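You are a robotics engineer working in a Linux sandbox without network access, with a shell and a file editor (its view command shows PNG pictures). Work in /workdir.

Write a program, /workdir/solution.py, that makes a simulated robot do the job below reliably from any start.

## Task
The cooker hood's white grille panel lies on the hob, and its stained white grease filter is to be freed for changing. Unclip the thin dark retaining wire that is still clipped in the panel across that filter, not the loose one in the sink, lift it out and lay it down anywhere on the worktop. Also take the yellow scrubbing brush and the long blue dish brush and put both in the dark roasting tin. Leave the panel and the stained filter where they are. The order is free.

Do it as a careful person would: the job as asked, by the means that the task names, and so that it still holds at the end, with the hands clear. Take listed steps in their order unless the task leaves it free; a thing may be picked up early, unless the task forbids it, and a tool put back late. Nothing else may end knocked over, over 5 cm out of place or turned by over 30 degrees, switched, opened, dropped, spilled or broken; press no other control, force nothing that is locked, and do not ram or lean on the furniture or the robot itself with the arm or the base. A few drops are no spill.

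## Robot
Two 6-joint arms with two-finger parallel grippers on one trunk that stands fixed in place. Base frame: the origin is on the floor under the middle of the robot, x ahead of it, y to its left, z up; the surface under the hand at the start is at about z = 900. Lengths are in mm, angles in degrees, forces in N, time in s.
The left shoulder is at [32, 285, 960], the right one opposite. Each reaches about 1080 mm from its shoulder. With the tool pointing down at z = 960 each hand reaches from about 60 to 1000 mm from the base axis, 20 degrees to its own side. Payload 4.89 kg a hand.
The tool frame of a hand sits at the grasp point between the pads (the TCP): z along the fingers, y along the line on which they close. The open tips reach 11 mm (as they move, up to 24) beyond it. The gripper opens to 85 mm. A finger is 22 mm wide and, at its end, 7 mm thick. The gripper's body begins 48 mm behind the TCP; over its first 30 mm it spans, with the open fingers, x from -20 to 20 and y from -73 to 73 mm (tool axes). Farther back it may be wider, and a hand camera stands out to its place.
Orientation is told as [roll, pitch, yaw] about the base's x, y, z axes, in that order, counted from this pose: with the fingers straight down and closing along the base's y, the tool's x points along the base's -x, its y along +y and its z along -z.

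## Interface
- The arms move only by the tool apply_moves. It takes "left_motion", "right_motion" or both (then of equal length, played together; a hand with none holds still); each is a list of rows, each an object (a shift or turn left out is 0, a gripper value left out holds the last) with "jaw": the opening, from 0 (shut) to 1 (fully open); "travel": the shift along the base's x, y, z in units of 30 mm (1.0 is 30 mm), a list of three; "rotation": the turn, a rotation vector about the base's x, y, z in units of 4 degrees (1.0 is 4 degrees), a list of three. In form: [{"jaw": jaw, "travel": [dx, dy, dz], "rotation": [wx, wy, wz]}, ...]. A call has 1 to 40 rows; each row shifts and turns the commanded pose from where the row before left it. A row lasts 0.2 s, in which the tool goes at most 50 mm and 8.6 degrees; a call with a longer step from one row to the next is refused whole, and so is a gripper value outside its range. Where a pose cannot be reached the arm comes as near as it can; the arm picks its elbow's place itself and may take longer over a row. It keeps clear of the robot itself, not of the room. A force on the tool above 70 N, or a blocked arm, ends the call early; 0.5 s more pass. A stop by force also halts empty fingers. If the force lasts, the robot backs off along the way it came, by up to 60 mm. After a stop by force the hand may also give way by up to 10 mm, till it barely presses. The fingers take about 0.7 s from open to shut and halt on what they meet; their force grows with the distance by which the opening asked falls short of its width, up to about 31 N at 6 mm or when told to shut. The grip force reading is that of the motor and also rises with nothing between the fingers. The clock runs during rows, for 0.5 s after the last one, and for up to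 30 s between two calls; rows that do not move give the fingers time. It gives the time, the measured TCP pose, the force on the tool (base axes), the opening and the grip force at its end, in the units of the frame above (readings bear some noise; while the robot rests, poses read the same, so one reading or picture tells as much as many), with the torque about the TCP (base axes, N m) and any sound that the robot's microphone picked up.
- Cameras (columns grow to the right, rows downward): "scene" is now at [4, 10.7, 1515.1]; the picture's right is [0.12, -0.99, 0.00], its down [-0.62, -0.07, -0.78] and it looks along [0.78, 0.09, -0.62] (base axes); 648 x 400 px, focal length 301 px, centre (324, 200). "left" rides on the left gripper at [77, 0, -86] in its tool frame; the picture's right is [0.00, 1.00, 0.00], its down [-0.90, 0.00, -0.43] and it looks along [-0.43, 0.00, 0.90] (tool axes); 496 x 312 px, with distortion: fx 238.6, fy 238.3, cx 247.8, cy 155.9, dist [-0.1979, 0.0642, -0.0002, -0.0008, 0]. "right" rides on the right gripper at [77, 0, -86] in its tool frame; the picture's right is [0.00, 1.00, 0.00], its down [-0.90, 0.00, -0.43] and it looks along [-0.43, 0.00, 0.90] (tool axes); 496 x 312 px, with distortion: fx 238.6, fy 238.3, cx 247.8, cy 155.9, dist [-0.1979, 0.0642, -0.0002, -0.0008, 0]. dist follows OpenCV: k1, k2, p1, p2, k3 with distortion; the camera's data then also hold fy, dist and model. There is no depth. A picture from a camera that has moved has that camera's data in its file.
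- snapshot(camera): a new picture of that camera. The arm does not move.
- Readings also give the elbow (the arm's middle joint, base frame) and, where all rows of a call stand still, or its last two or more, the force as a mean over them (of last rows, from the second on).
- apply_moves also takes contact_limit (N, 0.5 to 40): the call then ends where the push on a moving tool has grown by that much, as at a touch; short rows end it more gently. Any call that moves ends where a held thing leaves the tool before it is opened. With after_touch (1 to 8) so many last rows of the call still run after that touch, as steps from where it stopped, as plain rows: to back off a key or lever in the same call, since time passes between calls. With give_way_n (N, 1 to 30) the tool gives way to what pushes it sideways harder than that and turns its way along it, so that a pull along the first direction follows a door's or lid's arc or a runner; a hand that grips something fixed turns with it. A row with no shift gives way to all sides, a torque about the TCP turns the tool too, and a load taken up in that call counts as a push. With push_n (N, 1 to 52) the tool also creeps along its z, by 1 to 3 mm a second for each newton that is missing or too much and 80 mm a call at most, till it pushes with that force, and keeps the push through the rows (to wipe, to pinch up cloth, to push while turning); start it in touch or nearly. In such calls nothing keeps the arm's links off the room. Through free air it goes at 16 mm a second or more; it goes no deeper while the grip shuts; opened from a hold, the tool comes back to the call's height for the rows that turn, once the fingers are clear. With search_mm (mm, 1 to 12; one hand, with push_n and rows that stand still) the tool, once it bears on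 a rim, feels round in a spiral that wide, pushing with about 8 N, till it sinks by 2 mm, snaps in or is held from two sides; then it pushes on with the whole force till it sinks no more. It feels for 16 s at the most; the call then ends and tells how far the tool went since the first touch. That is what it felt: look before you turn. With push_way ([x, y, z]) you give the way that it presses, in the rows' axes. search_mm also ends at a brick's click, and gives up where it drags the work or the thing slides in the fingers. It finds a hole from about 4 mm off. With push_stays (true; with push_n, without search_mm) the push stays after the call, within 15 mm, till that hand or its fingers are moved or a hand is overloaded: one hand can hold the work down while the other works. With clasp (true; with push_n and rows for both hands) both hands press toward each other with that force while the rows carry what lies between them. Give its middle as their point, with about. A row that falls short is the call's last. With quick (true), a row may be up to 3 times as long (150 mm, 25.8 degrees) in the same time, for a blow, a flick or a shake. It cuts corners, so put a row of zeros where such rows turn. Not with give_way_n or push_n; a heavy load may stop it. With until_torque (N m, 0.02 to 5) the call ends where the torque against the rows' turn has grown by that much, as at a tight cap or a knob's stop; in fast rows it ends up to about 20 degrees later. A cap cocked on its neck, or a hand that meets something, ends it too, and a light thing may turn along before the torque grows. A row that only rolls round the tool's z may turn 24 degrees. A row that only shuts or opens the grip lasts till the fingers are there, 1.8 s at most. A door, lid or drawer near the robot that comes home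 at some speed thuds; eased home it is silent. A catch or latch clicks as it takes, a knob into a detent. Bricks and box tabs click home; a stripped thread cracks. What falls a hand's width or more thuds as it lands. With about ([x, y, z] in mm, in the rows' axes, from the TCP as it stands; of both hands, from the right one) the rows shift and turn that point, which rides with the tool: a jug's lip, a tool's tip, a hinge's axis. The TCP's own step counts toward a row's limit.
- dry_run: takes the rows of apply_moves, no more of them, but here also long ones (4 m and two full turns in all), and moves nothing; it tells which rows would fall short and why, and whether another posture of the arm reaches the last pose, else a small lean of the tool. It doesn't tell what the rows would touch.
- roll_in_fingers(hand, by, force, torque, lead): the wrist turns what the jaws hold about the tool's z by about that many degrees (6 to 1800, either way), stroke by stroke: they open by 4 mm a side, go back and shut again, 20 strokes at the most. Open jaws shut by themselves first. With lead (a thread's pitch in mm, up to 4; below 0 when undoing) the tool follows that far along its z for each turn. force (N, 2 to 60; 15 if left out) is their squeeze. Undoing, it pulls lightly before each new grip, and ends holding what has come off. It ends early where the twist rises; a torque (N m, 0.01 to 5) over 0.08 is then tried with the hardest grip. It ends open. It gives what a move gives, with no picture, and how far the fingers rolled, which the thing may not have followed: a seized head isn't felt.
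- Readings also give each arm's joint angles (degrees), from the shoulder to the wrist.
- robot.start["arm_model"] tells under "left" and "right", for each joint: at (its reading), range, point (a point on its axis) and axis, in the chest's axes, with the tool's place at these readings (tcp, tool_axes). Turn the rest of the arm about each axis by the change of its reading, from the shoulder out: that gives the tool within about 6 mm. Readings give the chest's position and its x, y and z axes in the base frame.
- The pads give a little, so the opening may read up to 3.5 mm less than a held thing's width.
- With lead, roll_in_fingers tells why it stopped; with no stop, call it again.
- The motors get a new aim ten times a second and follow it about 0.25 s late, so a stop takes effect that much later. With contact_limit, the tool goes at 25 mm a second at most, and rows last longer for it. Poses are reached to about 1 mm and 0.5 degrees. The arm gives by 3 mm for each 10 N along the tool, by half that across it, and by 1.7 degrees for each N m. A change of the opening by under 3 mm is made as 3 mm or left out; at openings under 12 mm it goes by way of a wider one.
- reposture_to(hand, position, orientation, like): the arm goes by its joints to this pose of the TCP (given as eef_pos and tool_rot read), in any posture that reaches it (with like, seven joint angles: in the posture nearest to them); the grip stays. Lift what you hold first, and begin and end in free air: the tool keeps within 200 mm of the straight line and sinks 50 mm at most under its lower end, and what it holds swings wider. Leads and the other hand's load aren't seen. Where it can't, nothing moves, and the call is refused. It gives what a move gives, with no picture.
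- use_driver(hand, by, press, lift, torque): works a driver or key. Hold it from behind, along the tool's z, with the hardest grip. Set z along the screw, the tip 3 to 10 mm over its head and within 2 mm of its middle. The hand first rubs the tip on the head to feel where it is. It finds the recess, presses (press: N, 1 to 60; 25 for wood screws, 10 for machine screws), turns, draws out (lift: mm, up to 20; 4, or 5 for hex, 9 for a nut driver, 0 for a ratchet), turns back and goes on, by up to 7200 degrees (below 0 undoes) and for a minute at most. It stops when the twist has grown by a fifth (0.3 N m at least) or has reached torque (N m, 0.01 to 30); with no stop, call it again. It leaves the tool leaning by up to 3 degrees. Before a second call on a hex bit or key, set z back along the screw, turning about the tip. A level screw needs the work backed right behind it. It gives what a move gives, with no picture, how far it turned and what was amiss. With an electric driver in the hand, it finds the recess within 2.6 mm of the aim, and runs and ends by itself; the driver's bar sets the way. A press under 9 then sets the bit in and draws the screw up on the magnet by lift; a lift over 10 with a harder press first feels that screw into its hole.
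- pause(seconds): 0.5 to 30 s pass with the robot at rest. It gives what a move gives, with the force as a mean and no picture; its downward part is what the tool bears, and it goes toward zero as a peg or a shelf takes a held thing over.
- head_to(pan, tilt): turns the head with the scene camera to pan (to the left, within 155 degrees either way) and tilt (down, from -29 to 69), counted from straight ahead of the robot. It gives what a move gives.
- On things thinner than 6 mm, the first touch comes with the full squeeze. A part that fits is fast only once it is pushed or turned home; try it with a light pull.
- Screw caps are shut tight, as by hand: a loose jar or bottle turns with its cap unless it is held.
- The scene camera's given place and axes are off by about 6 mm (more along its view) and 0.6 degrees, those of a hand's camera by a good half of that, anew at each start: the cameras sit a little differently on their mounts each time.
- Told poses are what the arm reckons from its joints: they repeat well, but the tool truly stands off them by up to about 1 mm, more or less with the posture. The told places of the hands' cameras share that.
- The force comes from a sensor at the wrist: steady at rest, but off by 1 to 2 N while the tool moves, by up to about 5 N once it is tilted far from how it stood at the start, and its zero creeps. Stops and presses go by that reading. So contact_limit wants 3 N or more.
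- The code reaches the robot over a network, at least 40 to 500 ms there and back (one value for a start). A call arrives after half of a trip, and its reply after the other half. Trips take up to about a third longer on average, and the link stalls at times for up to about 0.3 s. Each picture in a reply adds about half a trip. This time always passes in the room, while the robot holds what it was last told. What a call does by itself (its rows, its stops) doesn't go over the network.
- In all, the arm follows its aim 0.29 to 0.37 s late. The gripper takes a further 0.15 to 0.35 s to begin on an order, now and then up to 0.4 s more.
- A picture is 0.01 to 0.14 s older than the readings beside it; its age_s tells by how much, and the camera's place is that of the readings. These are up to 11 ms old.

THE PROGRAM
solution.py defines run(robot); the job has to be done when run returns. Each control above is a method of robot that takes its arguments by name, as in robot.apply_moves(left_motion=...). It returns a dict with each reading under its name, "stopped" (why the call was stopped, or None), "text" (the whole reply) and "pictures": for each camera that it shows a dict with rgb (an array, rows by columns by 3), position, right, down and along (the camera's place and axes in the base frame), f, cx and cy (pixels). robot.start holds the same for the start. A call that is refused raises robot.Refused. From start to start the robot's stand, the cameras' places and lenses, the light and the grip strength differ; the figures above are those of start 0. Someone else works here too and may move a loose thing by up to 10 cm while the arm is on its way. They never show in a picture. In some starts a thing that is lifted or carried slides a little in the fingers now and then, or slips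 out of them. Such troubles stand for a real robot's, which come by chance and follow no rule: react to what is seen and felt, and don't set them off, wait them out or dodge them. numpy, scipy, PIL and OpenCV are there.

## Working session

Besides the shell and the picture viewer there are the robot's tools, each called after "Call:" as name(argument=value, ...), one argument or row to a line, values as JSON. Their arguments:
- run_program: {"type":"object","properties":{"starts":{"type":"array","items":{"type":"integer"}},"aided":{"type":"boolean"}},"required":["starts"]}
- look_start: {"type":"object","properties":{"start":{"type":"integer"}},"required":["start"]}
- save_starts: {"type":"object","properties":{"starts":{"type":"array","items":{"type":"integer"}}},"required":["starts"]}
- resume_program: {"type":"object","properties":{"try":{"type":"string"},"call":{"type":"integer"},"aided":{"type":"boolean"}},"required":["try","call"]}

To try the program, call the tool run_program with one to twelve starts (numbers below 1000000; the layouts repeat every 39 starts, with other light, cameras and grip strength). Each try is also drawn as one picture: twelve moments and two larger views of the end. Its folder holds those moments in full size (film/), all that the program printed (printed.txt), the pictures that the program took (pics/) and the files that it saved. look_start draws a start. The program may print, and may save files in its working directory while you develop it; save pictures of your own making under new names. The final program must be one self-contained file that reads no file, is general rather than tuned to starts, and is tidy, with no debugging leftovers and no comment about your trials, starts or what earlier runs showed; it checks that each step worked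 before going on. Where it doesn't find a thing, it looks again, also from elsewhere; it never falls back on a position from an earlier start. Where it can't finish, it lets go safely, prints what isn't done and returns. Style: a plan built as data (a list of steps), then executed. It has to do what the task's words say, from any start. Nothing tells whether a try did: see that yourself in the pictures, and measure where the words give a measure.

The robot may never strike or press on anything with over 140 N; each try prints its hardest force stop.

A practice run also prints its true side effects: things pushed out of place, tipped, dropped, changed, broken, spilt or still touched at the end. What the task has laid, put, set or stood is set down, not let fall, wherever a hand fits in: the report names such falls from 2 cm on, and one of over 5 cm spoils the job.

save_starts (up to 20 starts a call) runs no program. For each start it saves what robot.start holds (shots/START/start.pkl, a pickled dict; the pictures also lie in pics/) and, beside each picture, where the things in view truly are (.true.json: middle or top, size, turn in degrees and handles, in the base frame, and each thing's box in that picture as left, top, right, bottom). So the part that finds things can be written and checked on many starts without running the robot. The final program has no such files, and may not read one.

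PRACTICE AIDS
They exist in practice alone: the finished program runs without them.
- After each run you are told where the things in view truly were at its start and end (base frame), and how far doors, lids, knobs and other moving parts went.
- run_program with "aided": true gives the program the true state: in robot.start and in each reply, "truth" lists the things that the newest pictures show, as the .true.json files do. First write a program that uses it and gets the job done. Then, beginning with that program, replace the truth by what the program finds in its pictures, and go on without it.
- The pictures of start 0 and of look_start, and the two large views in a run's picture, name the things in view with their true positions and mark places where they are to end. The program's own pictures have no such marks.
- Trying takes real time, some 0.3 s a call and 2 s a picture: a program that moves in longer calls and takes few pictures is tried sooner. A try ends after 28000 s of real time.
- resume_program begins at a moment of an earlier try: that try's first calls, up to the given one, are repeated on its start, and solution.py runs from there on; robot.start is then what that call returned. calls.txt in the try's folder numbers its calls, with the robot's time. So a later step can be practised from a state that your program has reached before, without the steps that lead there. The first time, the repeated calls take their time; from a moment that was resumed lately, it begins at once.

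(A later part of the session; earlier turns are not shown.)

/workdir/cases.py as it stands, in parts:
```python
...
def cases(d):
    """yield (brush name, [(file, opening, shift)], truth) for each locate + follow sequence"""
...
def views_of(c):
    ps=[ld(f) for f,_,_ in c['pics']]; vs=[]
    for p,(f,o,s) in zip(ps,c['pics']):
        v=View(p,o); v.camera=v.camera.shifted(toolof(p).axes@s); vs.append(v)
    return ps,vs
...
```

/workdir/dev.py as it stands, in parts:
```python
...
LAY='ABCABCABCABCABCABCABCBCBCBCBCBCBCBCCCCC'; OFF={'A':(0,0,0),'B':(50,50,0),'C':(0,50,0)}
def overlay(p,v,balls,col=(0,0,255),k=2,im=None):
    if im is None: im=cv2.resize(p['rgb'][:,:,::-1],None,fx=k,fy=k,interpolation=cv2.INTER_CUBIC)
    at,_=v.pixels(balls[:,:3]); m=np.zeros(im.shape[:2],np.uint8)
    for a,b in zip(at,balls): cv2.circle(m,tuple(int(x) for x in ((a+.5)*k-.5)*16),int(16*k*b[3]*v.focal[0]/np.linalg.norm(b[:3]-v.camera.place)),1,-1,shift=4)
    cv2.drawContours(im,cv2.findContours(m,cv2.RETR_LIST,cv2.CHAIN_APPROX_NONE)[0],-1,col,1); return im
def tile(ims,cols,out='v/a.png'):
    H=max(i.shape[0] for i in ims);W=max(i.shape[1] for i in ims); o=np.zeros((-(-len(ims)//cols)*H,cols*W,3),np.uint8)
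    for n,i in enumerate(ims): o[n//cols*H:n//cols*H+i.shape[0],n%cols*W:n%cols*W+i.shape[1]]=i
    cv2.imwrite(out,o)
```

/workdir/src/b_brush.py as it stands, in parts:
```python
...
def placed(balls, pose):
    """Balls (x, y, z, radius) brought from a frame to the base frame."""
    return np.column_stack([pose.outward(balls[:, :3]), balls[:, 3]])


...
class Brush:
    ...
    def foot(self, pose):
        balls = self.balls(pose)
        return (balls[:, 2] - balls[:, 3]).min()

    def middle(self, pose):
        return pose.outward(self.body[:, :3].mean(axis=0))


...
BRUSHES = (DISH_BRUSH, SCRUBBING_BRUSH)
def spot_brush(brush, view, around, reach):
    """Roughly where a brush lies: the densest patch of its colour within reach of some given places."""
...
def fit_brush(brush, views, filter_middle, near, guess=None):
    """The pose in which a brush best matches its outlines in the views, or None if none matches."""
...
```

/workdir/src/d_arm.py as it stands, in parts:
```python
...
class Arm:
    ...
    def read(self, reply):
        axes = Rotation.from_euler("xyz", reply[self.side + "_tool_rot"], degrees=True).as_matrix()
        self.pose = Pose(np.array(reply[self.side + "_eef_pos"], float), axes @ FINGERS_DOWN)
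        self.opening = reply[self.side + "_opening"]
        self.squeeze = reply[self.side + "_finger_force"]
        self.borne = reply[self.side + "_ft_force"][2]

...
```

```bash
cd /workdir && cat src/f_job.py src/z_debug.py mk.sh mk_final.sh
```

```text
# ---------------------------------------------------------------- the job

class Job:
    """The robot, what it has seen of the kitchen, and the steps that the plan is made of."""

    def __init__(self, robot):
        self.robot = robot
        self.left, self.right = Arm(robot, "left"), Arm(robot, "right")
        self.head_error = np.zeros(3)
        self.filter = self.tin = self.wire = None
        self.worktops = []      # the bare worktop at each look for the wire
        self.wire_places = []   # where the wire may have got to, the likeliest first
        self.brushes = {}       # the poses of the brushes that lie somewhere
        self.views = {}         # the hand's views of them
        self.grip = None        # the grip chosen on a brush, with the tool's axes for it
        self.failed_grips = []
        self.held = None        # the pose of the thing in the hand, in the tool's frame
        self.spot = None        # the tool's pose for the next pinch or setting down

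    def hands_are_clear(self):
        return self.left.is_at_rest() and self.right.is_at_rest()

    def clear_hands(self):
        self.left.rest()
        self.right.rest()

    def recover(self):
        """Lets go safely, and trusts nothing that was seen of the brushes."""
        self.brushes.clear()
        for arm in (self.left, self.right):
            with suppress(Setback, self.robot.Refused):
                arm.make_safe()

    def head_view(self):
        view = View(self.robot.snapshot(camera="scene")["pictures"]["scene"])
        view.camera = view.camera.shifted(-self.head_error)
        return view

    def overview(self):
        """A head view with both arms out of the way, by which the tin is followed too."""
        self.clear_hands()
        view = self.head_view()
        self.follow_tin(view)
        return view

    def follow_tin(self, view):
        """Brings the poses of the tin and of what lies in it up to date; tells whether it has moved."""
        tin = find_tin(view, self.tin.place) or self.tin
        if tin.axes[:, 0] @ self.tin.axes[:, 0] < 0:
            tin = Pose(tin.place, turn(UP, 180) @ tin.axes)
        if np.linalg.norm(tin.place - self.tin.place) < 14 and angle_between(tin.axes[:, 0], self.tin.axes[:, 0]) < 7:
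            return False
        note('TIN MOVED', tin.place)
        for brush, pose in self.brushes.items():
            if lies_in_tin(brush, pose, self.tin):
                self.brushes[brush] = pose.carried(self.tin, tin)
        self.tin = tin
        return True

    def obstacles(self, but=None):
        """The balls of all brushes but one."""
        nowhere = np.zeros((1, 4))
        return np.vstack([nowhere] + [brush.balls(pose) for brush, pose in self.brushes.items() if brush is not but])

    # ---- getting one's bearings

    def has_bearings(self):
        return self.filter is not None and self.tin is not None

    def find_filter_and_tin(self):
        self.clear_hands()
        for pan, tilt in ((12, 42), (35, 42), (-15, 45)):
            self.robot.head_to(pan=pan, tilt=tilt)
            view = self.head_view()
            self.filter, self.tin = find_filter(view), find_tin(view)
            if self.has_bearings():
                return
        raise Setback("the filter and the tin are not both in sight")

    def true_head_camera(self):
        """Measures the tin from close by, which tells by how much the head's camera is off."""
        before = self.tin
        view, = self.right.look_from([self.right.viewpoint(before.place + TIN_HEIGHT * UP, 380)])
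        close = find_tin(view, before.place, 39)
        self.overview()
        if close and self.tin is before:
            self.head_error = before.place - close.place
            self.tin = close
        note('head error', self.head_error)

    # ---- the brushes

    def search_brush(self, brush):
        """Yields rough places of a brush: from the head, then from the hand over each part of the work."""
        view = self.overview()
        yield spot_brush(brush, view, [self.filter, self.tin.place], 480)
        for place in (self.filter, self.tin.place, (self.filter + self.tin.place) / 2 - [100, 300, 0]):
            view, = self.right.look_from([self.right.viewpoint(place, 400)])
            yield spot_brush(brush, view, [place], 450)

    def locate_brush(self, brush):
        arm = self.right
        self.brushes.pop(brush, None)
        for near in self.search_brush(brush):
            for turns in ((-45, 15), (-15, 35)) if near is not None else ():
                views = arm.look_from([arm.viewpoint(near, 320, arm.outward(near) + turned, 18) for turned in turns])
                pose = fit_brush(brush, views, self.filter, near)
                if pose:
                    self.brushes[brush], self.views[brush] = pose, views
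                    return
                closer = spot_brush(brush, views[-1], [near], 250)
                near = near if closer is None else closer
        raise Setback(f"the {brush.name} is not to be seen")

    def is_in_tin(self, brush):
        self.locate_brush(brush)
        return lies_in_tin(brush, self.brushes[brush], self.tin)

    def is_off_other_brush(self, brush):
        if self.is_in_tin(brush):
            return True
        self.locate_other_brush(brush)
        return not lies_over(brush.balls(self.brushes[brush]), self.obstacles(brush))

    def locate_other_brush(self, brush):
        for other in BRUSHES:
            if other is not brush and other not in self.brushes:
                with suppress(Setback):
                    self.locate_brush(other)

    def follow_brush(self, brush):
        """Takes one more view and brings the brush's pose up to date; tells the tool's pose for the grip."""
        self.views[brush].append(self.right.look())
        pose = self.brushes[brush]
        pose = fit_brush(brush, self.views[brush], self.filter, brush.middle(pose), pose)
        if not pose:
            raise Setback(f"the {brush.name} is no longer where it was")
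        self.brushes[brush] = pose
        return tool_on(brush, pose, self.filter, *self.grip)

    def has_grip(self, brush):
        self.grip = choose_grip(self.right, brush, self.brushes[brush], self.filter, self.tin, self.obstacles(brush),
                                self.failed_grips)
        return self.grip is not None

    def find_grip(self, brush):
        """Chooses a grip. A brush that cannot be gripped where it lies is first drawn nearer."""
        if not self.has_grip(brush):
            self.rake_brush(brush)
            self.locate_brush(brush)
            if not self.has_grip(brush):
                raise Setback(f"there is no way to take hold of the {brush.name}")

    def rake_brush(self, brush):
        arm = self.right
        stroke = choose_rake(arm, brush, self.brushes[brush], self.filter,
                             np.vstack([self.obstacles(brush), tin_balls(self.tin)]))
        if not stroke:
            raise Setback(f"the {brush.name} is out of reach")
        start, end = stroke
        note('rake', start.place, end.place, *lean_and_twist(start.axes))
        arm.travel(start.shifted(-60 * start.axes[:, 2]), 0)
        if not arm.move(start.shifted(8 * UP), start.shifted(-8 * UP), step=(4, 1), feel=3.5):
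            raise Setback(f"the fingers met nothing behind the {brush.name}")
        arm.settle(arm.pose.shifted(3 * UP))
        arm.move(arm.pose.shifted(end.place - start.place), step=5, feel=8)
        arm.move(arm.pose.shifted(0.1 * (start.place - end.place)), step=5)
        arm.let_go()

    def reach_for_brush(self, brush):
        """Brings the open fingers round the brush; where it lies flat, to just above what it lies on."""
        arm = self.right
        tool = tool_on(brush, self.brushes[brush], self.filter, *self.grip)
        note('grip', self.grip[0].at, tool.place, *lean_and_twist(tool.axes))
        arm.travel(arm.within_reach(tool.shifted(-80 * tool.axes[:, 2])), approach_opening(self.grip[0]))
        tool = self.follow_brush(brush)
        fingers = tool.axes[:, 2]
        shallow = tool.inward(self.brushes[brush].outward(self.grip[0].at))[2]
        deepest = tool.shifted(np.clip(shallow - 12, 0, 8) * fingers)
        arm.move(tool.shifted(-60 * fingers), step=15)
        if arm.move(tool.shifted(-14 * fingers), tool, deepest, step=(4, 1.5, 0.8), feel=3.5):
            arm.settle(arm.pose.shifted(1.8 * UP))

    def grip_brush(self, brush):
        arm, grip = self.right, self.grip[0]
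        if np.linalg.norm(self.follow_brush(brush).place - arm.pose.place) < 15:
            arm.grip()
            if -11 < arm.opening - grip.width < 9:
                self.held = self.brushes.pop(brush).seen_from(arm.pose)
                return
        self.failed_grips.append(grip)
        arm.let_go()
        raise Setback(f"the fingers did not close on the {brush.name}")

    def carry_brush(self, brush):
        """Brings the brush over its place in the tin, and follows the tin if that is moved meanwhile."""
        arm = self.right
        self.follow_tin(self.head_view())
        for _ in range(3):
            self.spot = choose_place(arm, brush, arm.pose, self.held, self.tin, self.obstacles())
            if not self.spot:
                raise Setback("there is no place for it in the tin")
            way = carrying_way(arm, brush, self.held, self.spot, self.obstacles())
            note('place', self.spot.place, *lean_and_twist(self.spot.axes), [round(p.place[2]) for p in way])
            arm.move(*way, step=[12] + [24] * (len(way) - 1))
            if not self.follow_tin(self.head_view()):
                return

    def set_brush_down(self, brush):
        arm = self.right
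        for _ in range(3):
            above, end = arm.pose, self.spot
            touched = arm.move(end.shifted(25 * UP), end.shifted(-22 * UP), step=(5, 2.5), feel=4.5)
            if not self.follow_tin(self.head_view()) and touched and arm.pose.place[2] < end.place[2] + 35:
                arm.let_go()
                return
            arm.move(above, step=12)
            self.carry_brush(brush)
        raise Setback("it does not come down on the tin's floor")

    # ---- the wire

    def locate_wire(self):
        """Looks from place to place, over the filter and the worktop beside it, till the wire shows clearly."""
        arm = self.left
        view = self.overview()
        self.worktops.append(bare_worktop(view, self.tin))
        round_filter = self.filter + [[0, 110, 0], [0, -110, 0], [-200, 450, -HOB_HEIGHT], [-350, 700, -HOB_HEIGHT]]
        best = (0.25, None)
        for near in [*self.wire_places, *round_filter]:
            first = arm.viewpoint(near, 250)
            poses = [first.shifted(shift) for shift in ([-15, 0, 0], [-60, 80, -10], [-100, -60, -25])]
            views = arm.look_from([arm.within_reach(pose) for pose in poses])
            best = max(best, find_wire(views, near), key=lambda found: found[0])
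            if best[0] > 0.5:
                break
        self.wire = best[1]
        if not self.wire:
            raise Setback("the wire is not to be seen")
        self.wire_places = [self.wire.place]

    def wire_is_on_worktop(self):
        self.locate_wire()
        outline = wire_outline(self.wire)
        room = np.max([room_at(worktop, outline) for worktop in self.worktops], axis=0)
        note('wire room', room.min(), outline[..., 2].min(), outline[..., 2].max())
        return outline[..., 2].mean() < WORKTOP + 15 and np.ptp(outline[..., 2]) < 30 and (room > 0).mean() > 0.8

    def reach_for_wire(self):
        """Brings the fingertips close over a leg of the wire and centres them on it."""
        arm = self.left
        tool = choose_pinch(arm, self.wire, np.vstack([self.obstacles(), tin_balls(self.tin)]))
        if not tool:
            raise Setback("the wire is out of reach")
        arm.travel(arm.within_reach(tool.shifted(70 * UP)), PINCH_OPENING)
        arm.move(tool.shifted(18 * UP), step=12)
        along = self.wire.axes[:, 0] * np.sign(self.wire.axes[:, 0] @ tool.axes[:, 0])
        for _ in range(4):
            leg = tool.place - FINGER_TIP * UP + np.array([[0], [80]]) * along
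            leg, clear = trim_line([arm.look()], leg, 9, 0.25)
            if clear < 0.45:
                raise Setback("the wire is not under the fingers")
            along = unit(leg[1] - leg[0])
            tool = Pose(leg[0] + FINGER_TIP * UP, tool_axes(heading_of(-along)))
            miss = tool.inward(arm.pose.place)[1]
            note('miss', miss, clear, tool.place, heading_of(-along))
            if abs(miss) < 0.7:
                break
            arm.move(tool.shifted(15 * UP), step=4)
        self.spot = tool

    def feel_wire(self):
        """Takes the wire's height by touching it with shut fingers, which spares the soft filter under it."""
        arm, tool = self.left, self.spot
        arm.set_opening(0)
        if not arm.move(tool.shifted(9 * UP), tool.shifted(-10 * UP), step=(2, 0.6), feel=3.5):
            raise Setback("the fingers did not meet the wire")
        self.spot = Pose(np.r_[tool.place[:2], arm.pose.place[2] - PINCH_DEPTH], tool.axes)

    def pinch_wire(self):
        arm, tool = self.left, self.spot
        for _ in range(4):
            if arm.opening < 1.0:
                arm.move(tool.shifted((PINCH_DEPTH + 3) * UP))
            arm.holding = False
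            arm.set_opening(PINCH_OPENING)
            arm.settle(tool)
            note('side', tool.inward(arm.pose.place))
            arm.grip()
            if arm.holding and arm.squeeze > 14:
                break
            if not arm.holding:
                tool = tool.shifted(-0.5 * UP)
        if not arm.holding or arm.opening > 4:
            arm.let_go()
            raise Setback("the fingers did not close on the wire")
        self.held = self.wire.seen_from(arm.pose)

    def unclip_wire(self):
        arm, start = self.left, self.left.pose
        self.spot = choose_spot(arm, self.held, self.worktops[-1])
        if not self.spot:
            raise Setback("there is no bare worktop for the wire")
        note('spot', self.spot.place, lean_and_twist(self.spot.axes)[1], self.held.place)
        if arm.move(start.shifted(14 * UP), step=1.5, feel=25):
            raise Setback("the wire does not come loose")
        tops = [start.shifted(190 * UP - back * level(arm.outward(start.place))) for back in steps(0, 150, 5)]
        arm.move(next((top for top in tops if arm.slack(top) > 6), tops[-1]), step=12)

    def lay_wire(self):
        """Carries the hanging wire over, stands its free leg on the worktop and tips it down flat."""
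        arm, end = self.left, self.spot
        side = end.axes[:, 1] * np.sign(self.held.place[1])
        arc = [end.shifted(WIRE_SPAN * ((1 - np.cos(a)) * side + np.sin(a) * UP))
               for a in np.radians([84, 70, 56, 42, 28, 14, 4])]
        height = max(arm.pose.place[2] + 25, WORKTOP + 285)
        drawn_back = arm.pose.shifted(-75 * level(arm.outward(arm.pose.place)) + (height - arm.pose.place[2]) * UP)
        over = arc[0].shifted((height - arc[0].place[2]) * UP)
        lying = end.outward(self.held.place)
        self.wire_places = [lying, (lying + self.wire.place) / 2, self.wire.place]
        arm.move(drawn_back, over, arc[0].shifted(10 * UP), step=(15, 20, 14))
        arm.move(*arc, step=12)
        if not arm.move(end.shifted(-8 * UP), step=2, feel=3.5):
            raise Setback("the wire met no worktop")
        arm.let_go()


# ---------------------------------------------------------------- the plan

@dataclass(frozen=True)
class Task:
    goal: str
    is_done: Callable
    steps: tuple
    things: tuple = ()


BRUSH_STEPS = (Job.locate_other_brush, Job.find_grip, Job.reach_for_brush, Job.grip_brush, Job.carry_brush,
               Job.set_brush_down)
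WIRE_STEPS = (Job.reach_for_wire, Job.feel_wire, Job.pinch_wire, Job.unclip_wire, Job.lay_wire)

BEARINGS = Task("find the filter and the tin", Job.has_bearings, (Job.find_filter_and_tin, Job.true_head_camera))
STOW_UPPER_BRUSH = Task("put the dish brush in the tin", Job.is_off_other_brush, BRUSH_STEPS, (DISH_BRUSH,))
STOW_SCRUBBING_BRUSH = Task("put the scrubbing brush in the tin", Job.is_in_tin, BRUSH_STEPS, (SCRUBBING_BRUSH,))
STOW_DISH_BRUSH = Task("put the dish brush in the tin", Job.is_in_tin, BRUSH_STEPS, (DISH_BRUSH,))
REMOVE_WIRE = Task("unclip the wire and lay it on the worktop", Job.wire_is_on_worktop, WIRE_STEPS)
CLEAR_HANDS = Task("take the hands clear", Job.hands_are_clear, (Job.clear_hands,))

# The dish brush goes first if it lies across the other one. A task that is already done is only checked.
PLAN = [BEARINGS, STOW_UPPER_BRUSH, STOW_SCRUBBING_BRUSH, STOW_DISH_BRUSH, REMOVE_WIRE, CLEAR_HANDS]
ATTEMPTS = 8


def carry_out(job, task):
    """Works at a task till a fresh look shows it done; tells whether that came about."""
    for attempt in range(ATTEMPTS + 1):
        try:
            if task.is_done(job, *task.things):
                return True
            for step in task.steps if attempt < ATTEMPTS else ():
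                note('STEP', step.__name__)
                step(job, *task.things)
        except (Setback, ValueError, job.robot.Refused) as setback:
            print(f"{task.goal}: {setback}")
            job.recover()
    return False


def run(robot):
    job = Job(robot)
    done = {task.goal: False for task in PLAN}
    for task in PLAN:
        done[task.goal] = carry_out(job, task)
        if not job.has_bearings():
            break
    undone = [goal for goal in done if not done[goal]]
    print("Not done: " + "; ".join(undone) if undone else "Done.")


np.set_printoptions(precision=1, suppress=True, linewidth=200)
LOG = []
def note(*a):
    LOG.append('   ' + ' '.join(str(round(float(x), 2)) if isinstance(x, (float, np.floating)) else str(x) for x in a))
def trace(arm, r, options):
    h = arm.side
    extra = [l for l in r['text'].split('\n') if l.startswith('heard')]
    lean, twist = lean_and_twist(arm.pose.axes)
    LOG.append(f"{h[0]} t{r['time_s']} {arm.pose.place} l{lean[:2]} tw{twist:.0f} F{np.array(r[h+'_ft_force'])} o{arm.opening} {arm.squeeze} {options or ''} {(r['stopped'] or '')[:70]} {extra or ''}")
_run = run
def run(robot):
    import builtins, traceback, time
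    said = []; seen = {}
    globals()['print'] = lambda *a: (said.append(' '.join(map(str, a))), note('PRINT', *a))
    snap = robot.snapshot
    class Proxy:
        def __getattr__(self, k): return getattr(robot, k)
        def snapshot(self, camera):
            r = snap(camera=camera); Proxy.n += 1
            T = r.get('truth') or []
            T = T['things'] if isinstance(T, dict) else T
            new = []
            for t in T:
                k = (t['centre'], t.get('yaw'), t.get('tilt'))
                if t['name'] in ('retaining wire', 'dish brush', 'scrubbing brush', 'roasting tin') and seen.get(t['name']) != k:
                    seen[t['name']] = k; new.append(f"TRUE {t['name']} {k}")
            note('PIC', Proxy.n, camera, *new); return r
    Proxy.n = 0
    t = time.process_time()
    try: _run(Proxy())
    except Exception: said.append(traceback.format_exc()); note(said[-1])
    open('log.txt', 'w').write('\n'.join(LOG) + '\n')
    builtins.print('\n'.join(said), 'cpu', round(time.process_time() - t))
#!/bin/bash
cd /workdir; cat src/[a-z]_*.py > solution.py; python3 -c "import ast;ast.parse(open('solution.py').read())"; wc -l solution.py
#!/bin/bash
cd /workdir && cat src/[a-y]_*.py | grep -vE "^\s+(note|trace)\(" > solution.py && python3 -c "import ast;ast.parse(open('solution.py').read())" && wc -l solution.py && awk 'length>120{print FILENAME": "FNR": "length}' solution.py; python3 -m pyflakes solution.py 2>&1 | head
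```

```bash
cd /workdir && cat runs/025_start111/log.txt | cut -c1-220 | sed -n 100,260p
```

```text
   tin score 0.78 [564. 195. 900.]
   STEP set_brush_down
r t128.4 [509.6 196.  979.1] l[7.8 2. ] tw87 F[ 0.1  0.4 -0.5] o25.5 34.8 {'contact_limit': 4.5} stopped in row 27 (right hand): the force on the tool changed by as mu 
   PIC 25 scene
   tin score 0.76 [555. 195. 900.]
r t130.5 [509.5 196.  979. ] l[7.9 2. ] tw87 F[0.  0.1 0.3] o41.6 0.1   
r t132.1 [ 511.7  186.4 1048.5] l[7.5 2.1] tw87 F[ 0.4 -0.6 -0.5] o41.6 0.2   
r t137.2 [ 329.6 -339.2 1320.3] l[0.3 0. ] tw0 F[-0.2  0.1  0. ] o41.6 0.0   
   PIC 26 scene
   tin score 0.79 [564. 195. 900.]
r t141.7 [ 465.7  185.6 1198.7] l[ 0.6 -5.9] tw9 F[ 0.4 -0.5  0.2] o85.3 0.0   
   PIC 27 right
   fingers 0.37 [ 7.  2. -1.]
r t144.9 [ 481.6  167.6 1197.9] l[ 6.1 -2. ] tw70 F[ 0.3 -0.5 -0.4] o85.3 0.0   
   PIC 28 right
   fingers 0.57 [ 7.  2. -1.]
   fit scrubbing brush 0.53 [ 483.9  181.9 1005.5] [170.1  21.5 -85.5] 956.16
   STEP locate_other_brush
   STEP find_grip
   PRINT put the scrubbing brush in the tin: the scrubbing brush is out of reach
r t150.6 [ 329.2 -339.7 1319. ] l[0.1 0.2] tw0 F[0.2 0.3 0.1] o85.3 0.1   
   PIC 29 scene
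   tin score 0.79 [564. 195. 900.]
r t155.3 [ 465.5  185.3 1197.6] l[ 1.  -5.9] tw10 F[-0.1 -1.2 -0.1] o85.3 0.0   
   PIC 30 right
   fingers 0.35 [ 7.  2. -1.]
r t158.6 [ 482.1  167.3 1198.6] l[ 5.4 -2.4] tw70 F[ 0.1 -0.3 -0.7] o85.3 0.0   
   PIC 31 right
   fingers 0.56 [ 7.  2. -1.]
   fit scrubbing brush 0.79 [491.9 189.9 972.6] [-178.     1.1   90.2] 932.73
   STEP locate_other_brush
r t163.7 [ 330.6 -339.7 1320.6] l[0.2 0. ] tw0 F[ 0.   0.  -0.3] o85.3 0.1   
   PIC 32 scene
   tin score 0.79 [564. 195. 900.]
r t168.3 [ 538.1  177.8 1197.4] l[ 0.3 -6. ] tw5 F[ 0.  -0.6  0.3] o85.3 0.2   
   PIC 33 right
   fingers 0.49 [ 7.  2. -1.]
r t171.5 [ 550.6  158.  1198.7] l[ 5.6 -2.3] tw65 F[ 0.2 -0.5  0. ] o85.3 0.0   
   PIC 34 right
   fingers 0.52 [ 7.   2.5 -1. ]
   fit dish brush 0.47 [606.  191.1 928.3] [-10.4   0.3  84.1] 904.33
   STEP find_grip
   PRINT put the scrubbing brush in the tin: the scrubbing brush is out of reach
r t176.8 [ 330.1 -340.  1320.3] l[ 0.2 -0.3] tw0 F[ 0.1 -0.2 -0.2] o85.3 0.2   
   PIC 35 scene
   tin score 0.79 [564. 195. 900.]
r t181.3 [ 466.3  186.3 1197.9] l[ 0.4 -5.7] tw9 F[ 0.2 -0.4  0.1] o85.3 0.0   
   PIC 36 right
   fingers 0.37 [ 6.7  2.7 -0.7]
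r t184.5 [ 482.2  166.8 1198.5] l[ 5.8 -1.9] tw70 F[-0.4 -0.6 -0.5] o85.3 0.0   
   PIC 37 right
   fingers 0.57 [ 6.7  2.7 -0.7]
   fit scrubbing brush 0.51 [ 482.2  182.6 1009.8] [170.7  22.4 -84.7] 960.16
   STEP locate_other_brush
r t189.5 [ 330.1 -339.5 1320. ] l[ 0.4 -0.2] tw0 F[ 0.1  0.5 -0.7] o85.3 0.1   
   PIC 38 scene
   tin score 0.79 [564. 195. 900.]
r t194.1 [ 537.1  177.7 1198.1] l[ 0.1 -5.9] tw5 F[ 0.3 -0.6 -0.2] o85.3 0.1   
   PIC 39 right
   fingers 0.5 [ 7.   2.5 -1. ]
r t197.3 [ 551.6  158.6 1198.3] l[ 5.2 -2.4] tw65 F[0.  0.3 0.3] o85.3 0.1   
   PIC 40 right
   fingers 0.55 [ 6.7  2.7 -0.7]
   fit dish brush 0.47 [606.1 191.4 928.3] [-10.    0.8  83.8] 905.25
   STEP find_grip
   PRINT put the scrubbing brush in the tin: the scrubbing brush is out of reach
r t202.9 [ 328.7 -339.1 1319.4] l[ 0.1 -0.3] tw0 F[0.2 0.2 0. ] o85.3 0.0   
   PIC 41 scene
   tin score 0.79 [564. 195. 900.]
r t207.4 [ 467.3  186.1 1198. ] l[ 0.8 -5.8] tw10 F[ 0.2 -0.5 -0.5] o85.3 0.0   
   PIC 42 right
   fingers 0.35 [ 6.7  2.7 -0.7]
r t210.7 [ 481.3  166.3 1198.4] l[ 5.5 -2. ] tw70 F[-0.2 -0.4 -0.3] o85.3 0.0   
   PIC 43 right
   fingers 0.56 [ 6.7  2.7 -0.7]
   fit scrubbing brush 0.53 [ 483.   181.8 1006.1] [171.   22.  -85.1] 956.68
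   STEP locate_other_brush
r t215.5 [ 329.6 -339.4 1320. ] l[ 0.4 -0.1] tw0 F[-0.3 -0.1  0.1] o85.3 0.1   
   PIC 44 scene
   tin score 0.79 [564. 195. 900.]
r t220.0 [ 537.8  177.3 1197.8] l[ 0.3 -5.9] tw5 F[-0.4 -0.4 -0.1] o85.3 0.0   
   PIC 45 right
   fingers 0.49 [ 6.7  2.7 -0.7]
r t223.2 [ 551.2  157.9 1198.6] l[ 5.6 -2.5] tw66 F[ 0.7 -0.2 -0.1] o85.3 0.0   
   PIC 46 right
   fingers 0.54 [ 6.7  2.7 -0.7]
   fit dish brush 0.46 [605.5 191.5 929.7] [-9.   0.7 83.7] 906.68
   STEP find_grip
   PRINT put the scrubbing brush in the tin: the scrubbing brush is out of reach
r t228.7 [ 330.4 -339.4 1319.4] l[ 0.2 -0. ] tw-0 F[ 0.2  0.2 -0.1] o85.3 0.1   
   PIC 47 scene
   tin score 0.79 [564. 195. 900.]
r t233.2 [ 465.4  185.3 1198.1] l[ 0.5 -5.9] tw10 F[ 1.  -0.6 -0.3] o85.3 0.1   
   PIC 48 right
   fingers 0.35 [ 6.7  2.7 -0.7]
r t236.4 [ 482.1  167.2 1198.5] l[ 5.6 -2. ] tw70 F[ 0.2 -0.1 -0.2] o85.3 0.0   
   PIC 49 right
   fingers 0.57 [ 6.7  2.7 -0.7]
   fit scrubbing brush 0.5 [ 482.7  181.7 1007.8] [170.3  21.3 -85.3] 958.6
   STEP locate_other_brush
r t241.4 [ 330.  -339.3 1319.9] l[ 0.4 -0.2] tw-0 F[-0.5  0.5 -0.6] o85.3 0.0   
   PIC 50 scene
   tin score 0.79 [564. 195. 900.]
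r t245.9 [ 537.2  177.5 1198.1] l[ 0.1 -6. ] tw5 F[-0.1 -0.5 -0.4] o85.3 0.0   
   PIC 51 right
   fingers 0.5 [ 6.7  2.7 -0.7]
r t249.1 [ 551.2  157.6 1198.9] l[ 5.2 -2.3] tw65 F[ 0.  0. -1.] o85.3 0.0   
   PIC 52 right
   fingers 0.54 [ 6.7  2.7 -0.7]
   fit dish brush 0.47 [606.1 191.6 928.1] [-9.7  1.  83.7] 904.74
   STEP find_grip
   PRINT put the scrubbing brush in the tin: the scrubbing brush is out of reach
r t254.4 [ 329.8 -339.2 1319.8] l[ 0.4 -0.3] tw0 F[ 0.   0.3 -0.4] o85.3 0.1   
   PIC 53 scene
   tin score 0.79 [564. 195. 900.]
r t258.9 [ 467.   185.2 1198. ] l[ 0.4 -5.7] tw10 F[ 0.8 -0.3 -0.4] o85.3 0.1   
   PIC 54 right
   fingers 0.34 [ 6.7  2.7 -0.7]
r t262.1 [ 481.6  166.3 1198.1] l[ 5.9 -1.7] tw70 F[ 0.3  0.3 -0.6] o85.3 0.0   
   PIC 55 right
   fingers 0.56 [ 6.5  3.  -0.5]
   fit scrubbing brush 0.58 [508.  198.5 948.4] [ 1.3 -6.6 87.6] 898.9
r t266.8 [ 329.1 -339.9 1319.9] l[ 0.1 -0.3] tw-0 F[-0.2  0.7 -0.4] o85.3 0.0   
   PIC 56 scene
   tin score 0.79 [564. 195. 900.]
r t271.4 [ 538.2  176.8 1198.3] l[ 0.4 -5.7] tw5 F[ 0.5 -0.5 -0.2] o85.3 0.0   
   PIC 57 right
   fingers 0.5 [ 6.7  2.7 -0.7]
r t274.6 [ 551.1  158.2 1198.5] l[ 5.4 -2.6] tw65 F[-0.1  0.2 -0.2] o85.3 0.1   
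   PIC 58 right
   fingers 0.52 [ 6.5  3.  -0.5]
   fit dish brush 0.46 [605.1 191.6 930.9] [-9.3  1.1 83.7] 907.31
r t279.3 [ 330.4 -339.2 1320. ] l[ 0.3 -0.3] tw0 F[0.3 0.4 0. ] o85.3 0.1   
   PIC 59 scene
   tin score 0.79 [564. 195. 900.]
l t284.7 [ 873.   110.  1102.1] l[  0.4 -20.8] tw0 F[-0.6  0.9 -0.7] o85.3 0.0   
   PIC 60 left
   fingers 0.41 [-1.   3.  -2.5]
l t286.9 [ 829.7  189.  1091.6] l[ -0.2 -21.2] tw0 F[-0.2  1.1 -0.4] o85.3 0.1   
   PIC 61 left
   fingers 0.25 [-0.7  3.  -2.3]
l t289.3 [ 788.5   48.4 1077.3] l[  0.1 -21. ] tw-0 F[-0.3  0.8  0.2] o85.3 0.0   
   PIC 62 left
   fingers 0.49 [-0.5  3.  -2. ]
   wire 0.91 [915.7 147.  951.8] [-0.1  0.   0. ]
   wire room 0.0 951.69 952.0
   STEP reach_for_wire
l t294.2 [ 826.1  237.6 1046. ] l[0.  0.2] tw0 F[ 0.4  0.9 -0.4] o15.6 0.0   
l t296.0 [824.9 237.  993.4] l[0.  0.2] tw0 F[ 0.3  0.5 -0.2] o15.6 0.1   
   PIC 63 left
   miss 0.24 0.97 [825.7 236.8 975.7] -0.0
   STEP feel_wire
l t297.8 [825.1 237.  992.9] l[0.  0.2] tw0 F[ 0.1  0.5 -0.3] o0.0 24.9   
l t302.6 [826.  237.5 978.9] l[ 0.1 -0.3] tw0 F[0.  0.6 0.7] o0.0 24.2 {'contact_limit': 3.5} stopped in row 21 (left hand): the force on the tool changed by as muc 
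   STEP pinch_wire
l t303.7 [825.6 236.1 981.3] l[0.  0.2] tw0 F[-0.2  0.3 -0.8] o0.0 24.6   
l t305.1 [825.7 236.2 981.3] l[0.  0.2] tw0 F[ 0.   0.5 -1.2] o14.8 0.0   
l t306.8 [825.5 236.2 975.4] l[0.  0.2] tw0 F[0.  0.4 0. ] o14.8 0.1   
l t307.8 [826.1 237.4 974.6] l[-0.4 -0.4] tw-0 F[-0.4  0.1 -0.3] o14.8 0.1   
   side [-0.4  0.6  0.1]
l t309.4 [826.2 237.  974.5] l[-0.5 -0.4] tw-0 F[ 0.  -1.6  0.2] o2.1 28.7   
```

```bash
cd /workdir && ls runs/025_start111/ runs/025_start111/pics | head -40; cat dev.py cases.py t_fit.py sheet.py; cat runs/025_start111/printed.txt
```

```text
runs/025_start111/:
calls.txt
film
film.png
log.txt
pics
printed.txt
solution.py

runs/025_start111/pics:
000_left.json
000_left.png
000_right.json
000_right.png
000_scene.json
000_scene.png
005_scene.json
005_scene.png
007_right.json
007_right.png
010_scene.json
010_scene.png
011_scene.json
011_scene.png
014_right.json
014_right.png
016_right.json
016_right.png
019_scene.json
019_scene.png
021_right.json
021_right.png
024_right.json
024_right.png
026_right.json
026_right.png
031_right.json
031_right.png
033_scene.json
033_scene.png
import numpy as np,cv2,glob,re,time,sys,json
np.set_printoptions(precision=1,suppress=True,linewidth=150)
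def note(*a): print('  ',*[round(float(x),2) if isinstance(x,(float,np.floating)) else x for x in a])
for f in sorted(glob.glob('/workdir/src/[a-y]_*.py')): exec(compile(open(f).read(),f,'exec'))
from cam import ld
LAY='ABCABCABCABCABCABCABCBCBCBCBCBCBCBCCCCC'; OFF={'A':(0,0,0),'B':(50,50,0),'C':(0,50,0)}
def overlay(p,v,balls,col=(0,0,255),k=2,im=None):
    if im is None: im=cv2.resize(p['rgb'][:,:,::-1],None,fx=k,fy=k,interpolation=cv2.INTER_CUBIC)
    at,_=v.pixels(balls[:,:3]); m=np.zeros(im.shape[:2],np.uint8)
    for a,b in zip(at,balls): cv2.circle(m,tuple(int(x) for x in ((a+.5)*k-.5)*16),int(16*k*b[3]*v.focal[0]/np.linalg.norm(b[:3]-v.camera.place)),1,-1,shift=4)
    cv2.drawContours(im,cv2.findContours(m,cv2.RETR_LIST,cv2.CHAIN_APPROX_NONE)[0],-1,col,1); return im
def tile(ims,cols,out='v/a.png'):
    H=max(i.shape[0] for i in ims);W=max(i.shape[1] for i in ims); o=np.zeros((-(-len(ims)//cols)*H,cols*W,3),np.uint8)
    for n,i in enumerate(ims): o[n//cols*H:n//cols*H+i.shape[0],n%cols*W:n%cols*W+i.shape[1]]=i
    cv2.imwrite(out,o)
exec(open('dev.py').read())
import ast,os
def toolof(p):
    v=View(p,85); cam=np.array([[0,1,0],[-.9,0,-.43],[-.43,0,.9]]).T; cam=unit(cam.T).T
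    ax=v.camera.axes@cam.T; return Pose(v.camera.place-ax@CAMERA_IN_TOOL,ax)
def cases(d):
    """yield (brush name, [(file, opening, shift)], truth) for each locate + follow sequence"""
    files=sorted(f for f in glob.glob(d+'/pics/*.png') if not os.path.basename(f).startswith('000'))
    truth={}; op=85; shift=np.zeros(3); pics=[]; last={}; step=''; out=[]; since=0
    for l in open(d+'/log.txt'):
        if l.startswith('r t'): op=float(re.search(r' o(-?[\d.]+) ',l)[1])
        m=re.match(r'\s+PIC (\d+) (\w+)',l)
        if m:
            for n,t in re.findall(r'TRUE ([a-z ]+) (\(\[.*?\], .*?\))',l): truth[n]=ast.literal_eval(t)
            if m[2]=='right': pics.append([files[int(m[1])-1],op,shift]); side='r'
            else: side=m[2]
        m=re.match(r'\s+fingers \S+ \[(.*)\]',l)
        if m and side=='right' or m and side=='r':
            shift=np.array(m[1].split(),float); pics[-1][2]=shift
            if len(pics)>1: pics[-2][2]=shift
        m=re.match(r'\s+fit ([a-z ]+) [\d.]+ ',l)
        if m:
            n=m[1]
            if pics[-1][1]>80: last[n]=dict(name=n,pics=pics[-2:],truth=[truth.get(n)],run=d); out.append(last[n])
            else: last[n]['pics'].append(pics[-1]); last[n]['truth'].append(truth.get(n))
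    return out
def views_of(c):
    ps=[ld(f) for f,_,_ in c['pics']]; vs=[]
    for p,(f,o,s) in zip(ps,c['pics']):
        v=View(p,o); v.camera=v.camera.shifted(toolof(p).axes@s); vs.append(v)
    return ps,vs
def all_cases():
    C=[]; seen=set()
    for d in sorted(glob.glob('runs/01[3-9]_*')+glob.glob('runs/02*')):
        if not os.path.exists(d+'/log.txt'): continue
        try: cs=cases(d)
        except Exception as e: print(d,repr(e)); continue
        C+=[c for c in cs if c['truth'][0]]
    return C
if __name__=='__main__':
    C=all_cases(); print(len(C))
    for i,c in enumerate(C):
        t=c['truth'][0]
        if t[2]>12: print(i,c['run'],c['name'],len(c['pics']),t)
import sys
exec(open('cases.py').read().split("if __name__")[0])
W=[]
def note(*a):
    if a[0]=='fit': W.append(a[2])
C=all_cases()
BR={b.name:b for b in BRUSHES}
sel=[int(a) for a in sys.argv[1:] if a.isdigit()]
if not sel:
    seen={}; 
    for i,c in enumerate(C):
        t=c['truth'][0]; k=(c['name'],t[0][2]//3,t[2]//4,len(c['pics'])>2,round(t[0][0]/40),round(t[0][1]/40))
        seen.setdefault(k,[]).append(i)
    sel=sorted(i for v in seen.values() for i in v[:2 if C[v[0]]['truth'][0][2]>12 else 1])
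ims=[]
for i in sel:
    c=C[i]; br=BR[c['name']]; ps,vs=views_of(c); t=c['truth'][0]
    near=np.array([t[0][0]+15,t[0][1]-10,975.]); t0=time.process_time()
    out=[]; pose=None
    for n in range(2,len(vs)+1):
        pose=fit_brush(br,vs[:n],np.array([881,-53,950.])+OFF[LAY[int(c['run'].split('start')[1])%39]],near if pose is None else br.middle(pose),pose)
        if pose is None: out.append(f'NONE {W[-1]:.2f}'); break
        out.append(f"w{W[-1]:.2f} {np.round(br.middle(pose)-t[0]).astype(int)} tilt{angle_between(pose.axes[:,2],UP):.0f} foot{br.foot(pose):.0f}")
        last=pose
    print(i,c['run'][5:].replace('_start',':'),c['name'][:5],[int(x) for x in t[0]],t[2],'|',' | '.join(out),f'{time.process_time()-t0:.1f}s')
    if 'v' in sys.argv:
        for p,v in list(zip(ps,vs))[:3]: ims.append(overlay(p,v,placed(br.bristles,last),(0,255,0),1,overlay(p,v,placed(br.body,last),k=1)))
if ims: tile(ims,3)
import sys,cv2,numpy as np,glob,os
out,cols,k=sys.argv[1],int(sys.argv[2]),float(sys.argv[3])
ims=[]
for f in sys.argv[4:]:
    im=cv2.resize(cv2.imread(f),None,fx=k,fy=k,interpolation=cv2.INTER_CUBIC if k>=1 else cv2.INTER_AREA)
    cv2.putText(im,'/'.join(f.split('/')[-2:])[-34:],(5,15),0,0.5,(0,0,255),1); ims.append(im)
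H=max(i.shape[0] for i in ims);W=max(i.shape[1] for i in ims)
rows=-(-len(ims)//cols)
o=np.zeros((rows*H,cols*W,3),np.uint8)
for n,i in enumerate(ims): o[n//cols*H:n//cols*H+i.shape[0],n%cols*W:n%cols*W+i.shape[1]]=i
cv2.imwrite(out,o)
put the scrubbing brush in the tin: the scrubbing brush is out of reach
put the scrubbing brush in the tin: the scrubbing brush is out of reach
put the scrubbing brush in the tin: the scrubbing brush is out of reach
put the scrubbing brush in the tin: the scrubbing brush is out of reach
put the scrubbing brush in the tin: the scrubbing brush is out of reach
Done. cpu 36
```

```bash
cd /workdir && cat > t_in.py <<'EOF'
import sys
exec(open('cases.py').read().split("if __name__")[0])
W=[]
def note(*a):
    if a[0]=='fit': W.append(a[2])
BR={b.name:b for b in BRUSHES}
d=sys.argv[1]
C=cases(d)
ims=[]
for i,c in enumerate(C):
    if c['name']!='scrubbing brush' or len(c['pics'])>2: continue
    br=BR[c['name']]; ps,vs=views_of(c)
    flt=np.array([881,-53,950.])+OFF[LAY[int(c['run'].split('start')[1])%39]]
    near=spot_brush(br,vs[0],[np.array([550,200,950.])],250)
    if near is None: continue
    pose=fit_brush(br,vs,flt,near)
    print(i,c['pics'][0][0],near,pose and (br.middle(pose),Rotation.from_matrix(pose.axes).as_euler('xyz',degrees=True),br.foot(pose)),W[-1])
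    if pose and len(ims)<4:
        for p,v in zip(ps,vs):
            im=overlay(p,v,placed(br.bristles,pose),(0,255,0),2,overlay(p,v,placed(br.body,pose),k=2))
            ims.append(im[50:500,200:800])
tile(ims,2)
EOF
python3 t_in.py runs/025_start111; grep -h "fit scrub" runs/025_*/log.txt | awk '{print}' | grep -E "\[ ?[45][0-9][0-9]\.[0-9 ]" | cut -c1-120
```

```text
4 runs/025_start111/pics/079_right.png [493.7 195.2 975. ] (array([ 483.9,  181.9, 1005.5]), array([170.1,  21.5, -85.4]), np.float64(956.2298193263116)) 0.527348739065567
5 runs/025_start111/pics/086_right.png [492.4 188.3 975. ] (array([ 484.5,  181.4, 1003.3]), array([171.3,  21.3, -85.2]), np.float64(954.0401339596385)) 0.7198717992336067
7 runs/025_start111/pics/100_right.png [494.1 195.8 975. ] (array([ 482.5,  182.6, 1008.9]), array([170.7,  22.2, -84.5]), np.float64(959.3726254236503)) 0.5174022361749786
9 runs/025_start111/pics/114_right.png [493.3 193.9 975. ] (array([497. , 188.2, 978.1]), array([-150.4,    8. ,  -84.7]), np.float64(936.2493956662191)) 0.5118005789116962
11 runs/025_start111/pics/128_right.png [493.7 195.1 975. ] (array([ 482.7,  181.7, 1007.8]), array([170.3,  21.3, -85.3]), np.float64(958.5588041602293)) 0.4986163549526797
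13 runs/025_start111/pics/142_right.png [495.7 197.9 975. ] (array([508.1, 198.2, 948.5]), array([ 0.8, -6.9, 87.6]), np.float64(898.8259610317375)) 0.6004099268637323
   fit scrubbing brush 0.27 [452.4 195.  951.7] [ 0.5 -1.2 90.3] 908.34
   fit scrubbing brush 0.33 [505.1 197.  949.6] [ -0.7   0.1 -87.3] 907.37
   fit scrubbing brush 0.33 [459.5 194.1 948.3] [ -1.1   2.3 -86.4] 903.66
   fit scrubbing brush 0.55 [508.1 191.7 950.7] [-2.1  0.3 89.6] 907.85
   fit scrubbing brush 0.55 [455.5 191.8 953.9] [-17.8   1.6  89.8] 906.53
   fit scrubbing brush 0.58 [507.3 191.5 949.1] [  2.4   1.2 -90.4] 905.53
   fit scrubbing brush 0.32 [455.  192.  948.4] [ 1.3  0.2 89.4] 905.89
   fit scrubbing brush 0.21 [511.8 194.1 952.4] [ 1.   0.8 89. ] 909.39
   fit scrubbing brush 0.63 [449.8 190.5 951.8] [-17.3  -0.3  89.4] 905.6
   fit scrubbing brush 0.4 [508.4 191.5 950.5] [ -0.9  -1.7 -85.3] 906.42
   fit scrubbing brush 0.35 [461.  194.8 950.1] [-0.3 -0.3 89.8] 907.76
   fit scrubbing brush 0.53 [ 483.9  181.9 1005.5] [170.1  21.5 -85.5] 956.16
   fit scrubbing brush 0.79 [491.9 189.9 972.6] [-178.     1.1   90.2] 932.73
   fit scrubbing brush 0.51 [ 482.2  182.6 1009.8] [170.7  22.4 -84.7] 960.16
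   fit scrubbing brush 0.53 [ 483.   181.8 1006.1] [171.   22.  -85.1] 956.68
   fit scrubbing brush 0.5 [ 482.7  181.7 1007.8] [170.3  21.3 -85.3] 958.6
   fit scrubbing brush 0.58 [508.  198.5 948.4] [ 1.3 -6.6 87.6] 898.9
```

View /workdir/v/a.png

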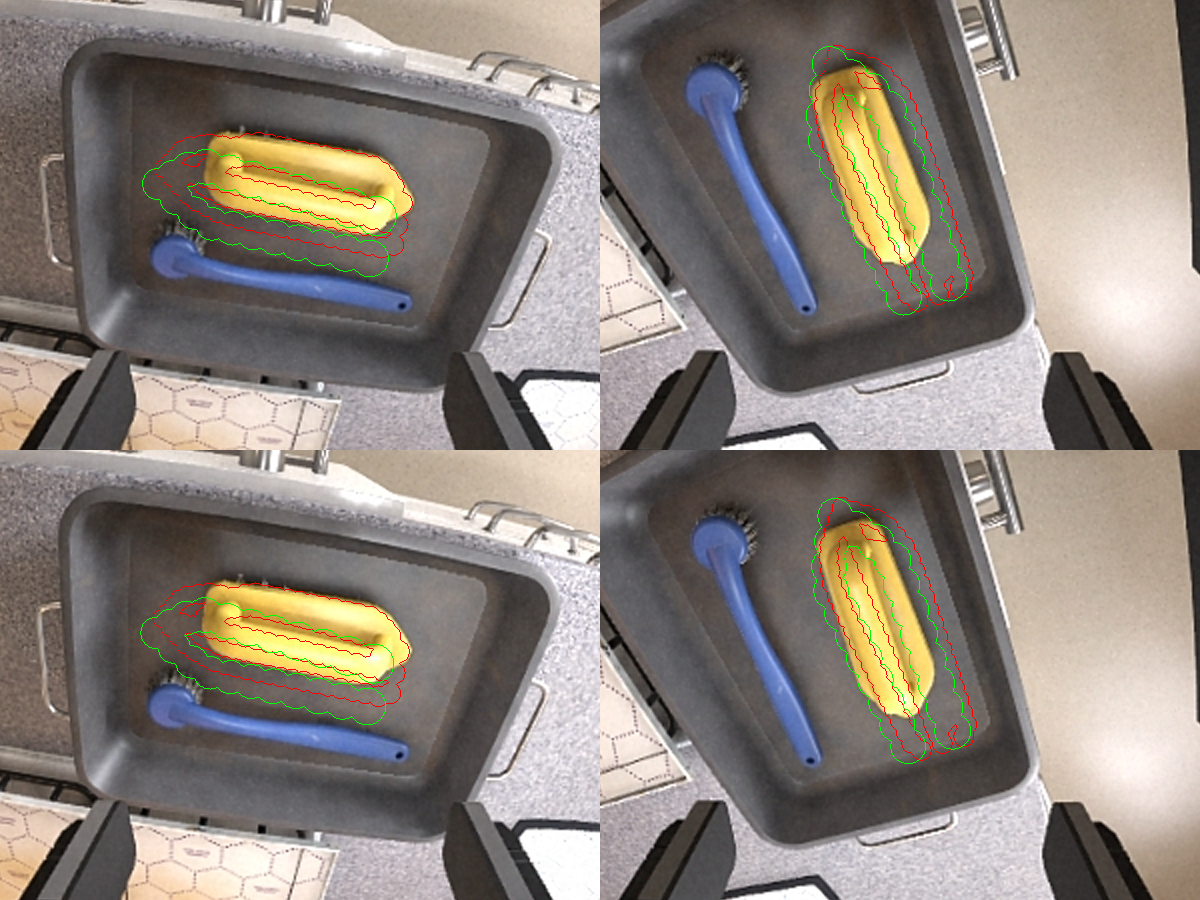

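```bash
cd /workdir && python3 cases.py | cut -c1-150 | awk 'NR==1 || $NF+0>40' | head -70
```

```text
346
145 runs/019_start22 scrubbing brush 4 ([609.0, -5.0, 962.0], 61.0, 71)
147 runs/019_start22 scrubbing brush 2 ([460.0, 198.0, 930.0], 88.0, 106)
168 runs/019_start26 dish brush 3 ([935.0, -106.0, 961.0], -86.0, 140)
170 runs/019_start26 dish brush 3 ([931.0, -108.0, 961.0], -88.0, 140)
172 runs/019_start26 dish brush 3 ([934.0, -116.0, 961.0], -86.0, 141)
174 runs/019_start26 dish brush 3 ([930.0, -118.0, 961.0], -88.0, 141)
176 runs/019_start26 dish brush 4 ([928.0, -118.0, 961.0], -88.0, 142)
178 runs/019_start26 dish brush 2 ([933.0, -118.0, 961.0], -84.0, 141)
181 runs/019_start26 dish brush 2 ([932.0, -118.0, 961.0], -84.0, 140)
183 runs/019_start26 dish brush 3 ([932.0, -118.0, 961.0], -84.0, 140)
184 runs/019_start26 dish brush 3 ([932.0, -118.0, 961.0], -84.0, 140)
186 runs/019_start26 dish brush 3 ([932.0, -118.0, 961.0], -84.0, 140)
188 runs/019_start26 dish brush 3 ([932.0, -118.0, 961.0], -84.0, 141)
190 runs/019_start26 dish brush 3 ([932.0, -118.0, 961.0], -84.0, 141)
192 runs/019_start26 dish brush 3 ([932.0, -118.0, 961.0], -84.0, 141)
194 runs/019_start26 dish brush 2 ([932.0, -118.0, 961.0], -84.0, 141)
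195 runs/020_start26 dish brush 4 ([935.0, -106.0, 961.0], -86.0, 140)
197 runs/020_start26 dish brush 4 ([941.0, -105.0, 961.0], -88.0, 140)
199 runs/020_start26 dish brush 2 ([510.0, 199.0, 920.0], 79.0, 100)
202 runs/020_start26 dish brush 2 ([510.0, 199.0, 920.0], 79.0, 100)
203 runs/021_start26 dish brush 2 ([935.0, -106.0, 961.0], -86.0, 140)
205 runs/021_start26 dish brush 4 ([935.0, -106.0, 961.0], -86.0, 140)
207 runs/021_start26 dish brush 4 ([950.0, -120.0, 965.0], -76.0, 99)
209 runs/021_start26 dish brush 2 ([558.0, 200.0, 921.0], -86.0, 100)
212 runs/021_start26 dish brush 2 ([558.0, 200.0, 921.0], -86.0, 100)
285 runs/023_start31 dish brush 2 ([1030.0, -123.0, 962.0], -72.0, 137)
288 runs/023_start31 scrubbing brush 2 ([528.0, 126.0, 930.0], 37.0, 106)
289 runs/023_start31 dish brush 2 ([1030.0, -123.0, 962.0], -72.0, 137)
290 runs/023_start31 dish brush 2 ([1030.0, -123.0, 962.0], -72.0, 137)
291 runs/023_start31 scrubbing brush 2 ([528.0, 126.0, 930.0], 37.0, 106)
292 runs/023_start31 dish brush 2 ([1030.0, -123.0, 962.0], -72.0, 137)
293 runs/023_start31 scrubbing brush 2 ([528.0, 126.0, 930.0], 37.0, 106)
294 runs/023_start31 dish brush 2 ([1030.0, -123.0, 962.0], -72.0, 137)
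295 runs/023_start31 scrubbing brush 2 ([528.0, 126.0, 930.0], 37.0, 106)
296 runs/023_start31 dish brush 2 ([1030.0, -123.0, 962.0], -72.0, 137)
297 runs/023_start31 scrubbing brush 2 ([528.0, 126.0, 930.0], 37.0, 106)
298 runs/023_start31 dish brush 2 ([1030.0, -123.0, 962.0], -72.0, 137)
299 runs/023_start31 scrubbing brush 2 ([528.0, 126.0, 930.0], 37.0, 106)
300 runs/023_start31 dish brush 2 ([1030.0, -123.0, 962.0], -72.0, 137)
301 runs/023_start31 scrubbing brush 2 ([528.0, 126.0, 930.0], 37.0, 106)
302 runs/023_start31 dish brush 2 ([1030.0, -123.0, 962.0], -72.0, 137)
303 runs/023_start31 scrubbing brush 2 ([528.0, 126.0, 930.0], 37.0, 106)
304 runs/023_start31 dish brush 2 ([1030.0, -123.0, 962.0], -72.0, 137)
337 runs/024_start31 dish brush 2 ([1030.0, -123.0, 962.0], -72.0, 137)
341 runs/024_start31 dish brush 2 ([1030.0, -123.0, 962.0], -73.0, 137)
342 runs/024_start31 dish brush 4 ([928.0, -156.0, 962.0], -43.0, 138)
343 runs/024_start31 dish brush 4 ([926.0, -148.0, 965.0], -32.0, 99)
345 runs/024_start31 dish brush 2 ([604.0, 191.0, 921.0], -77.0, 96)
```

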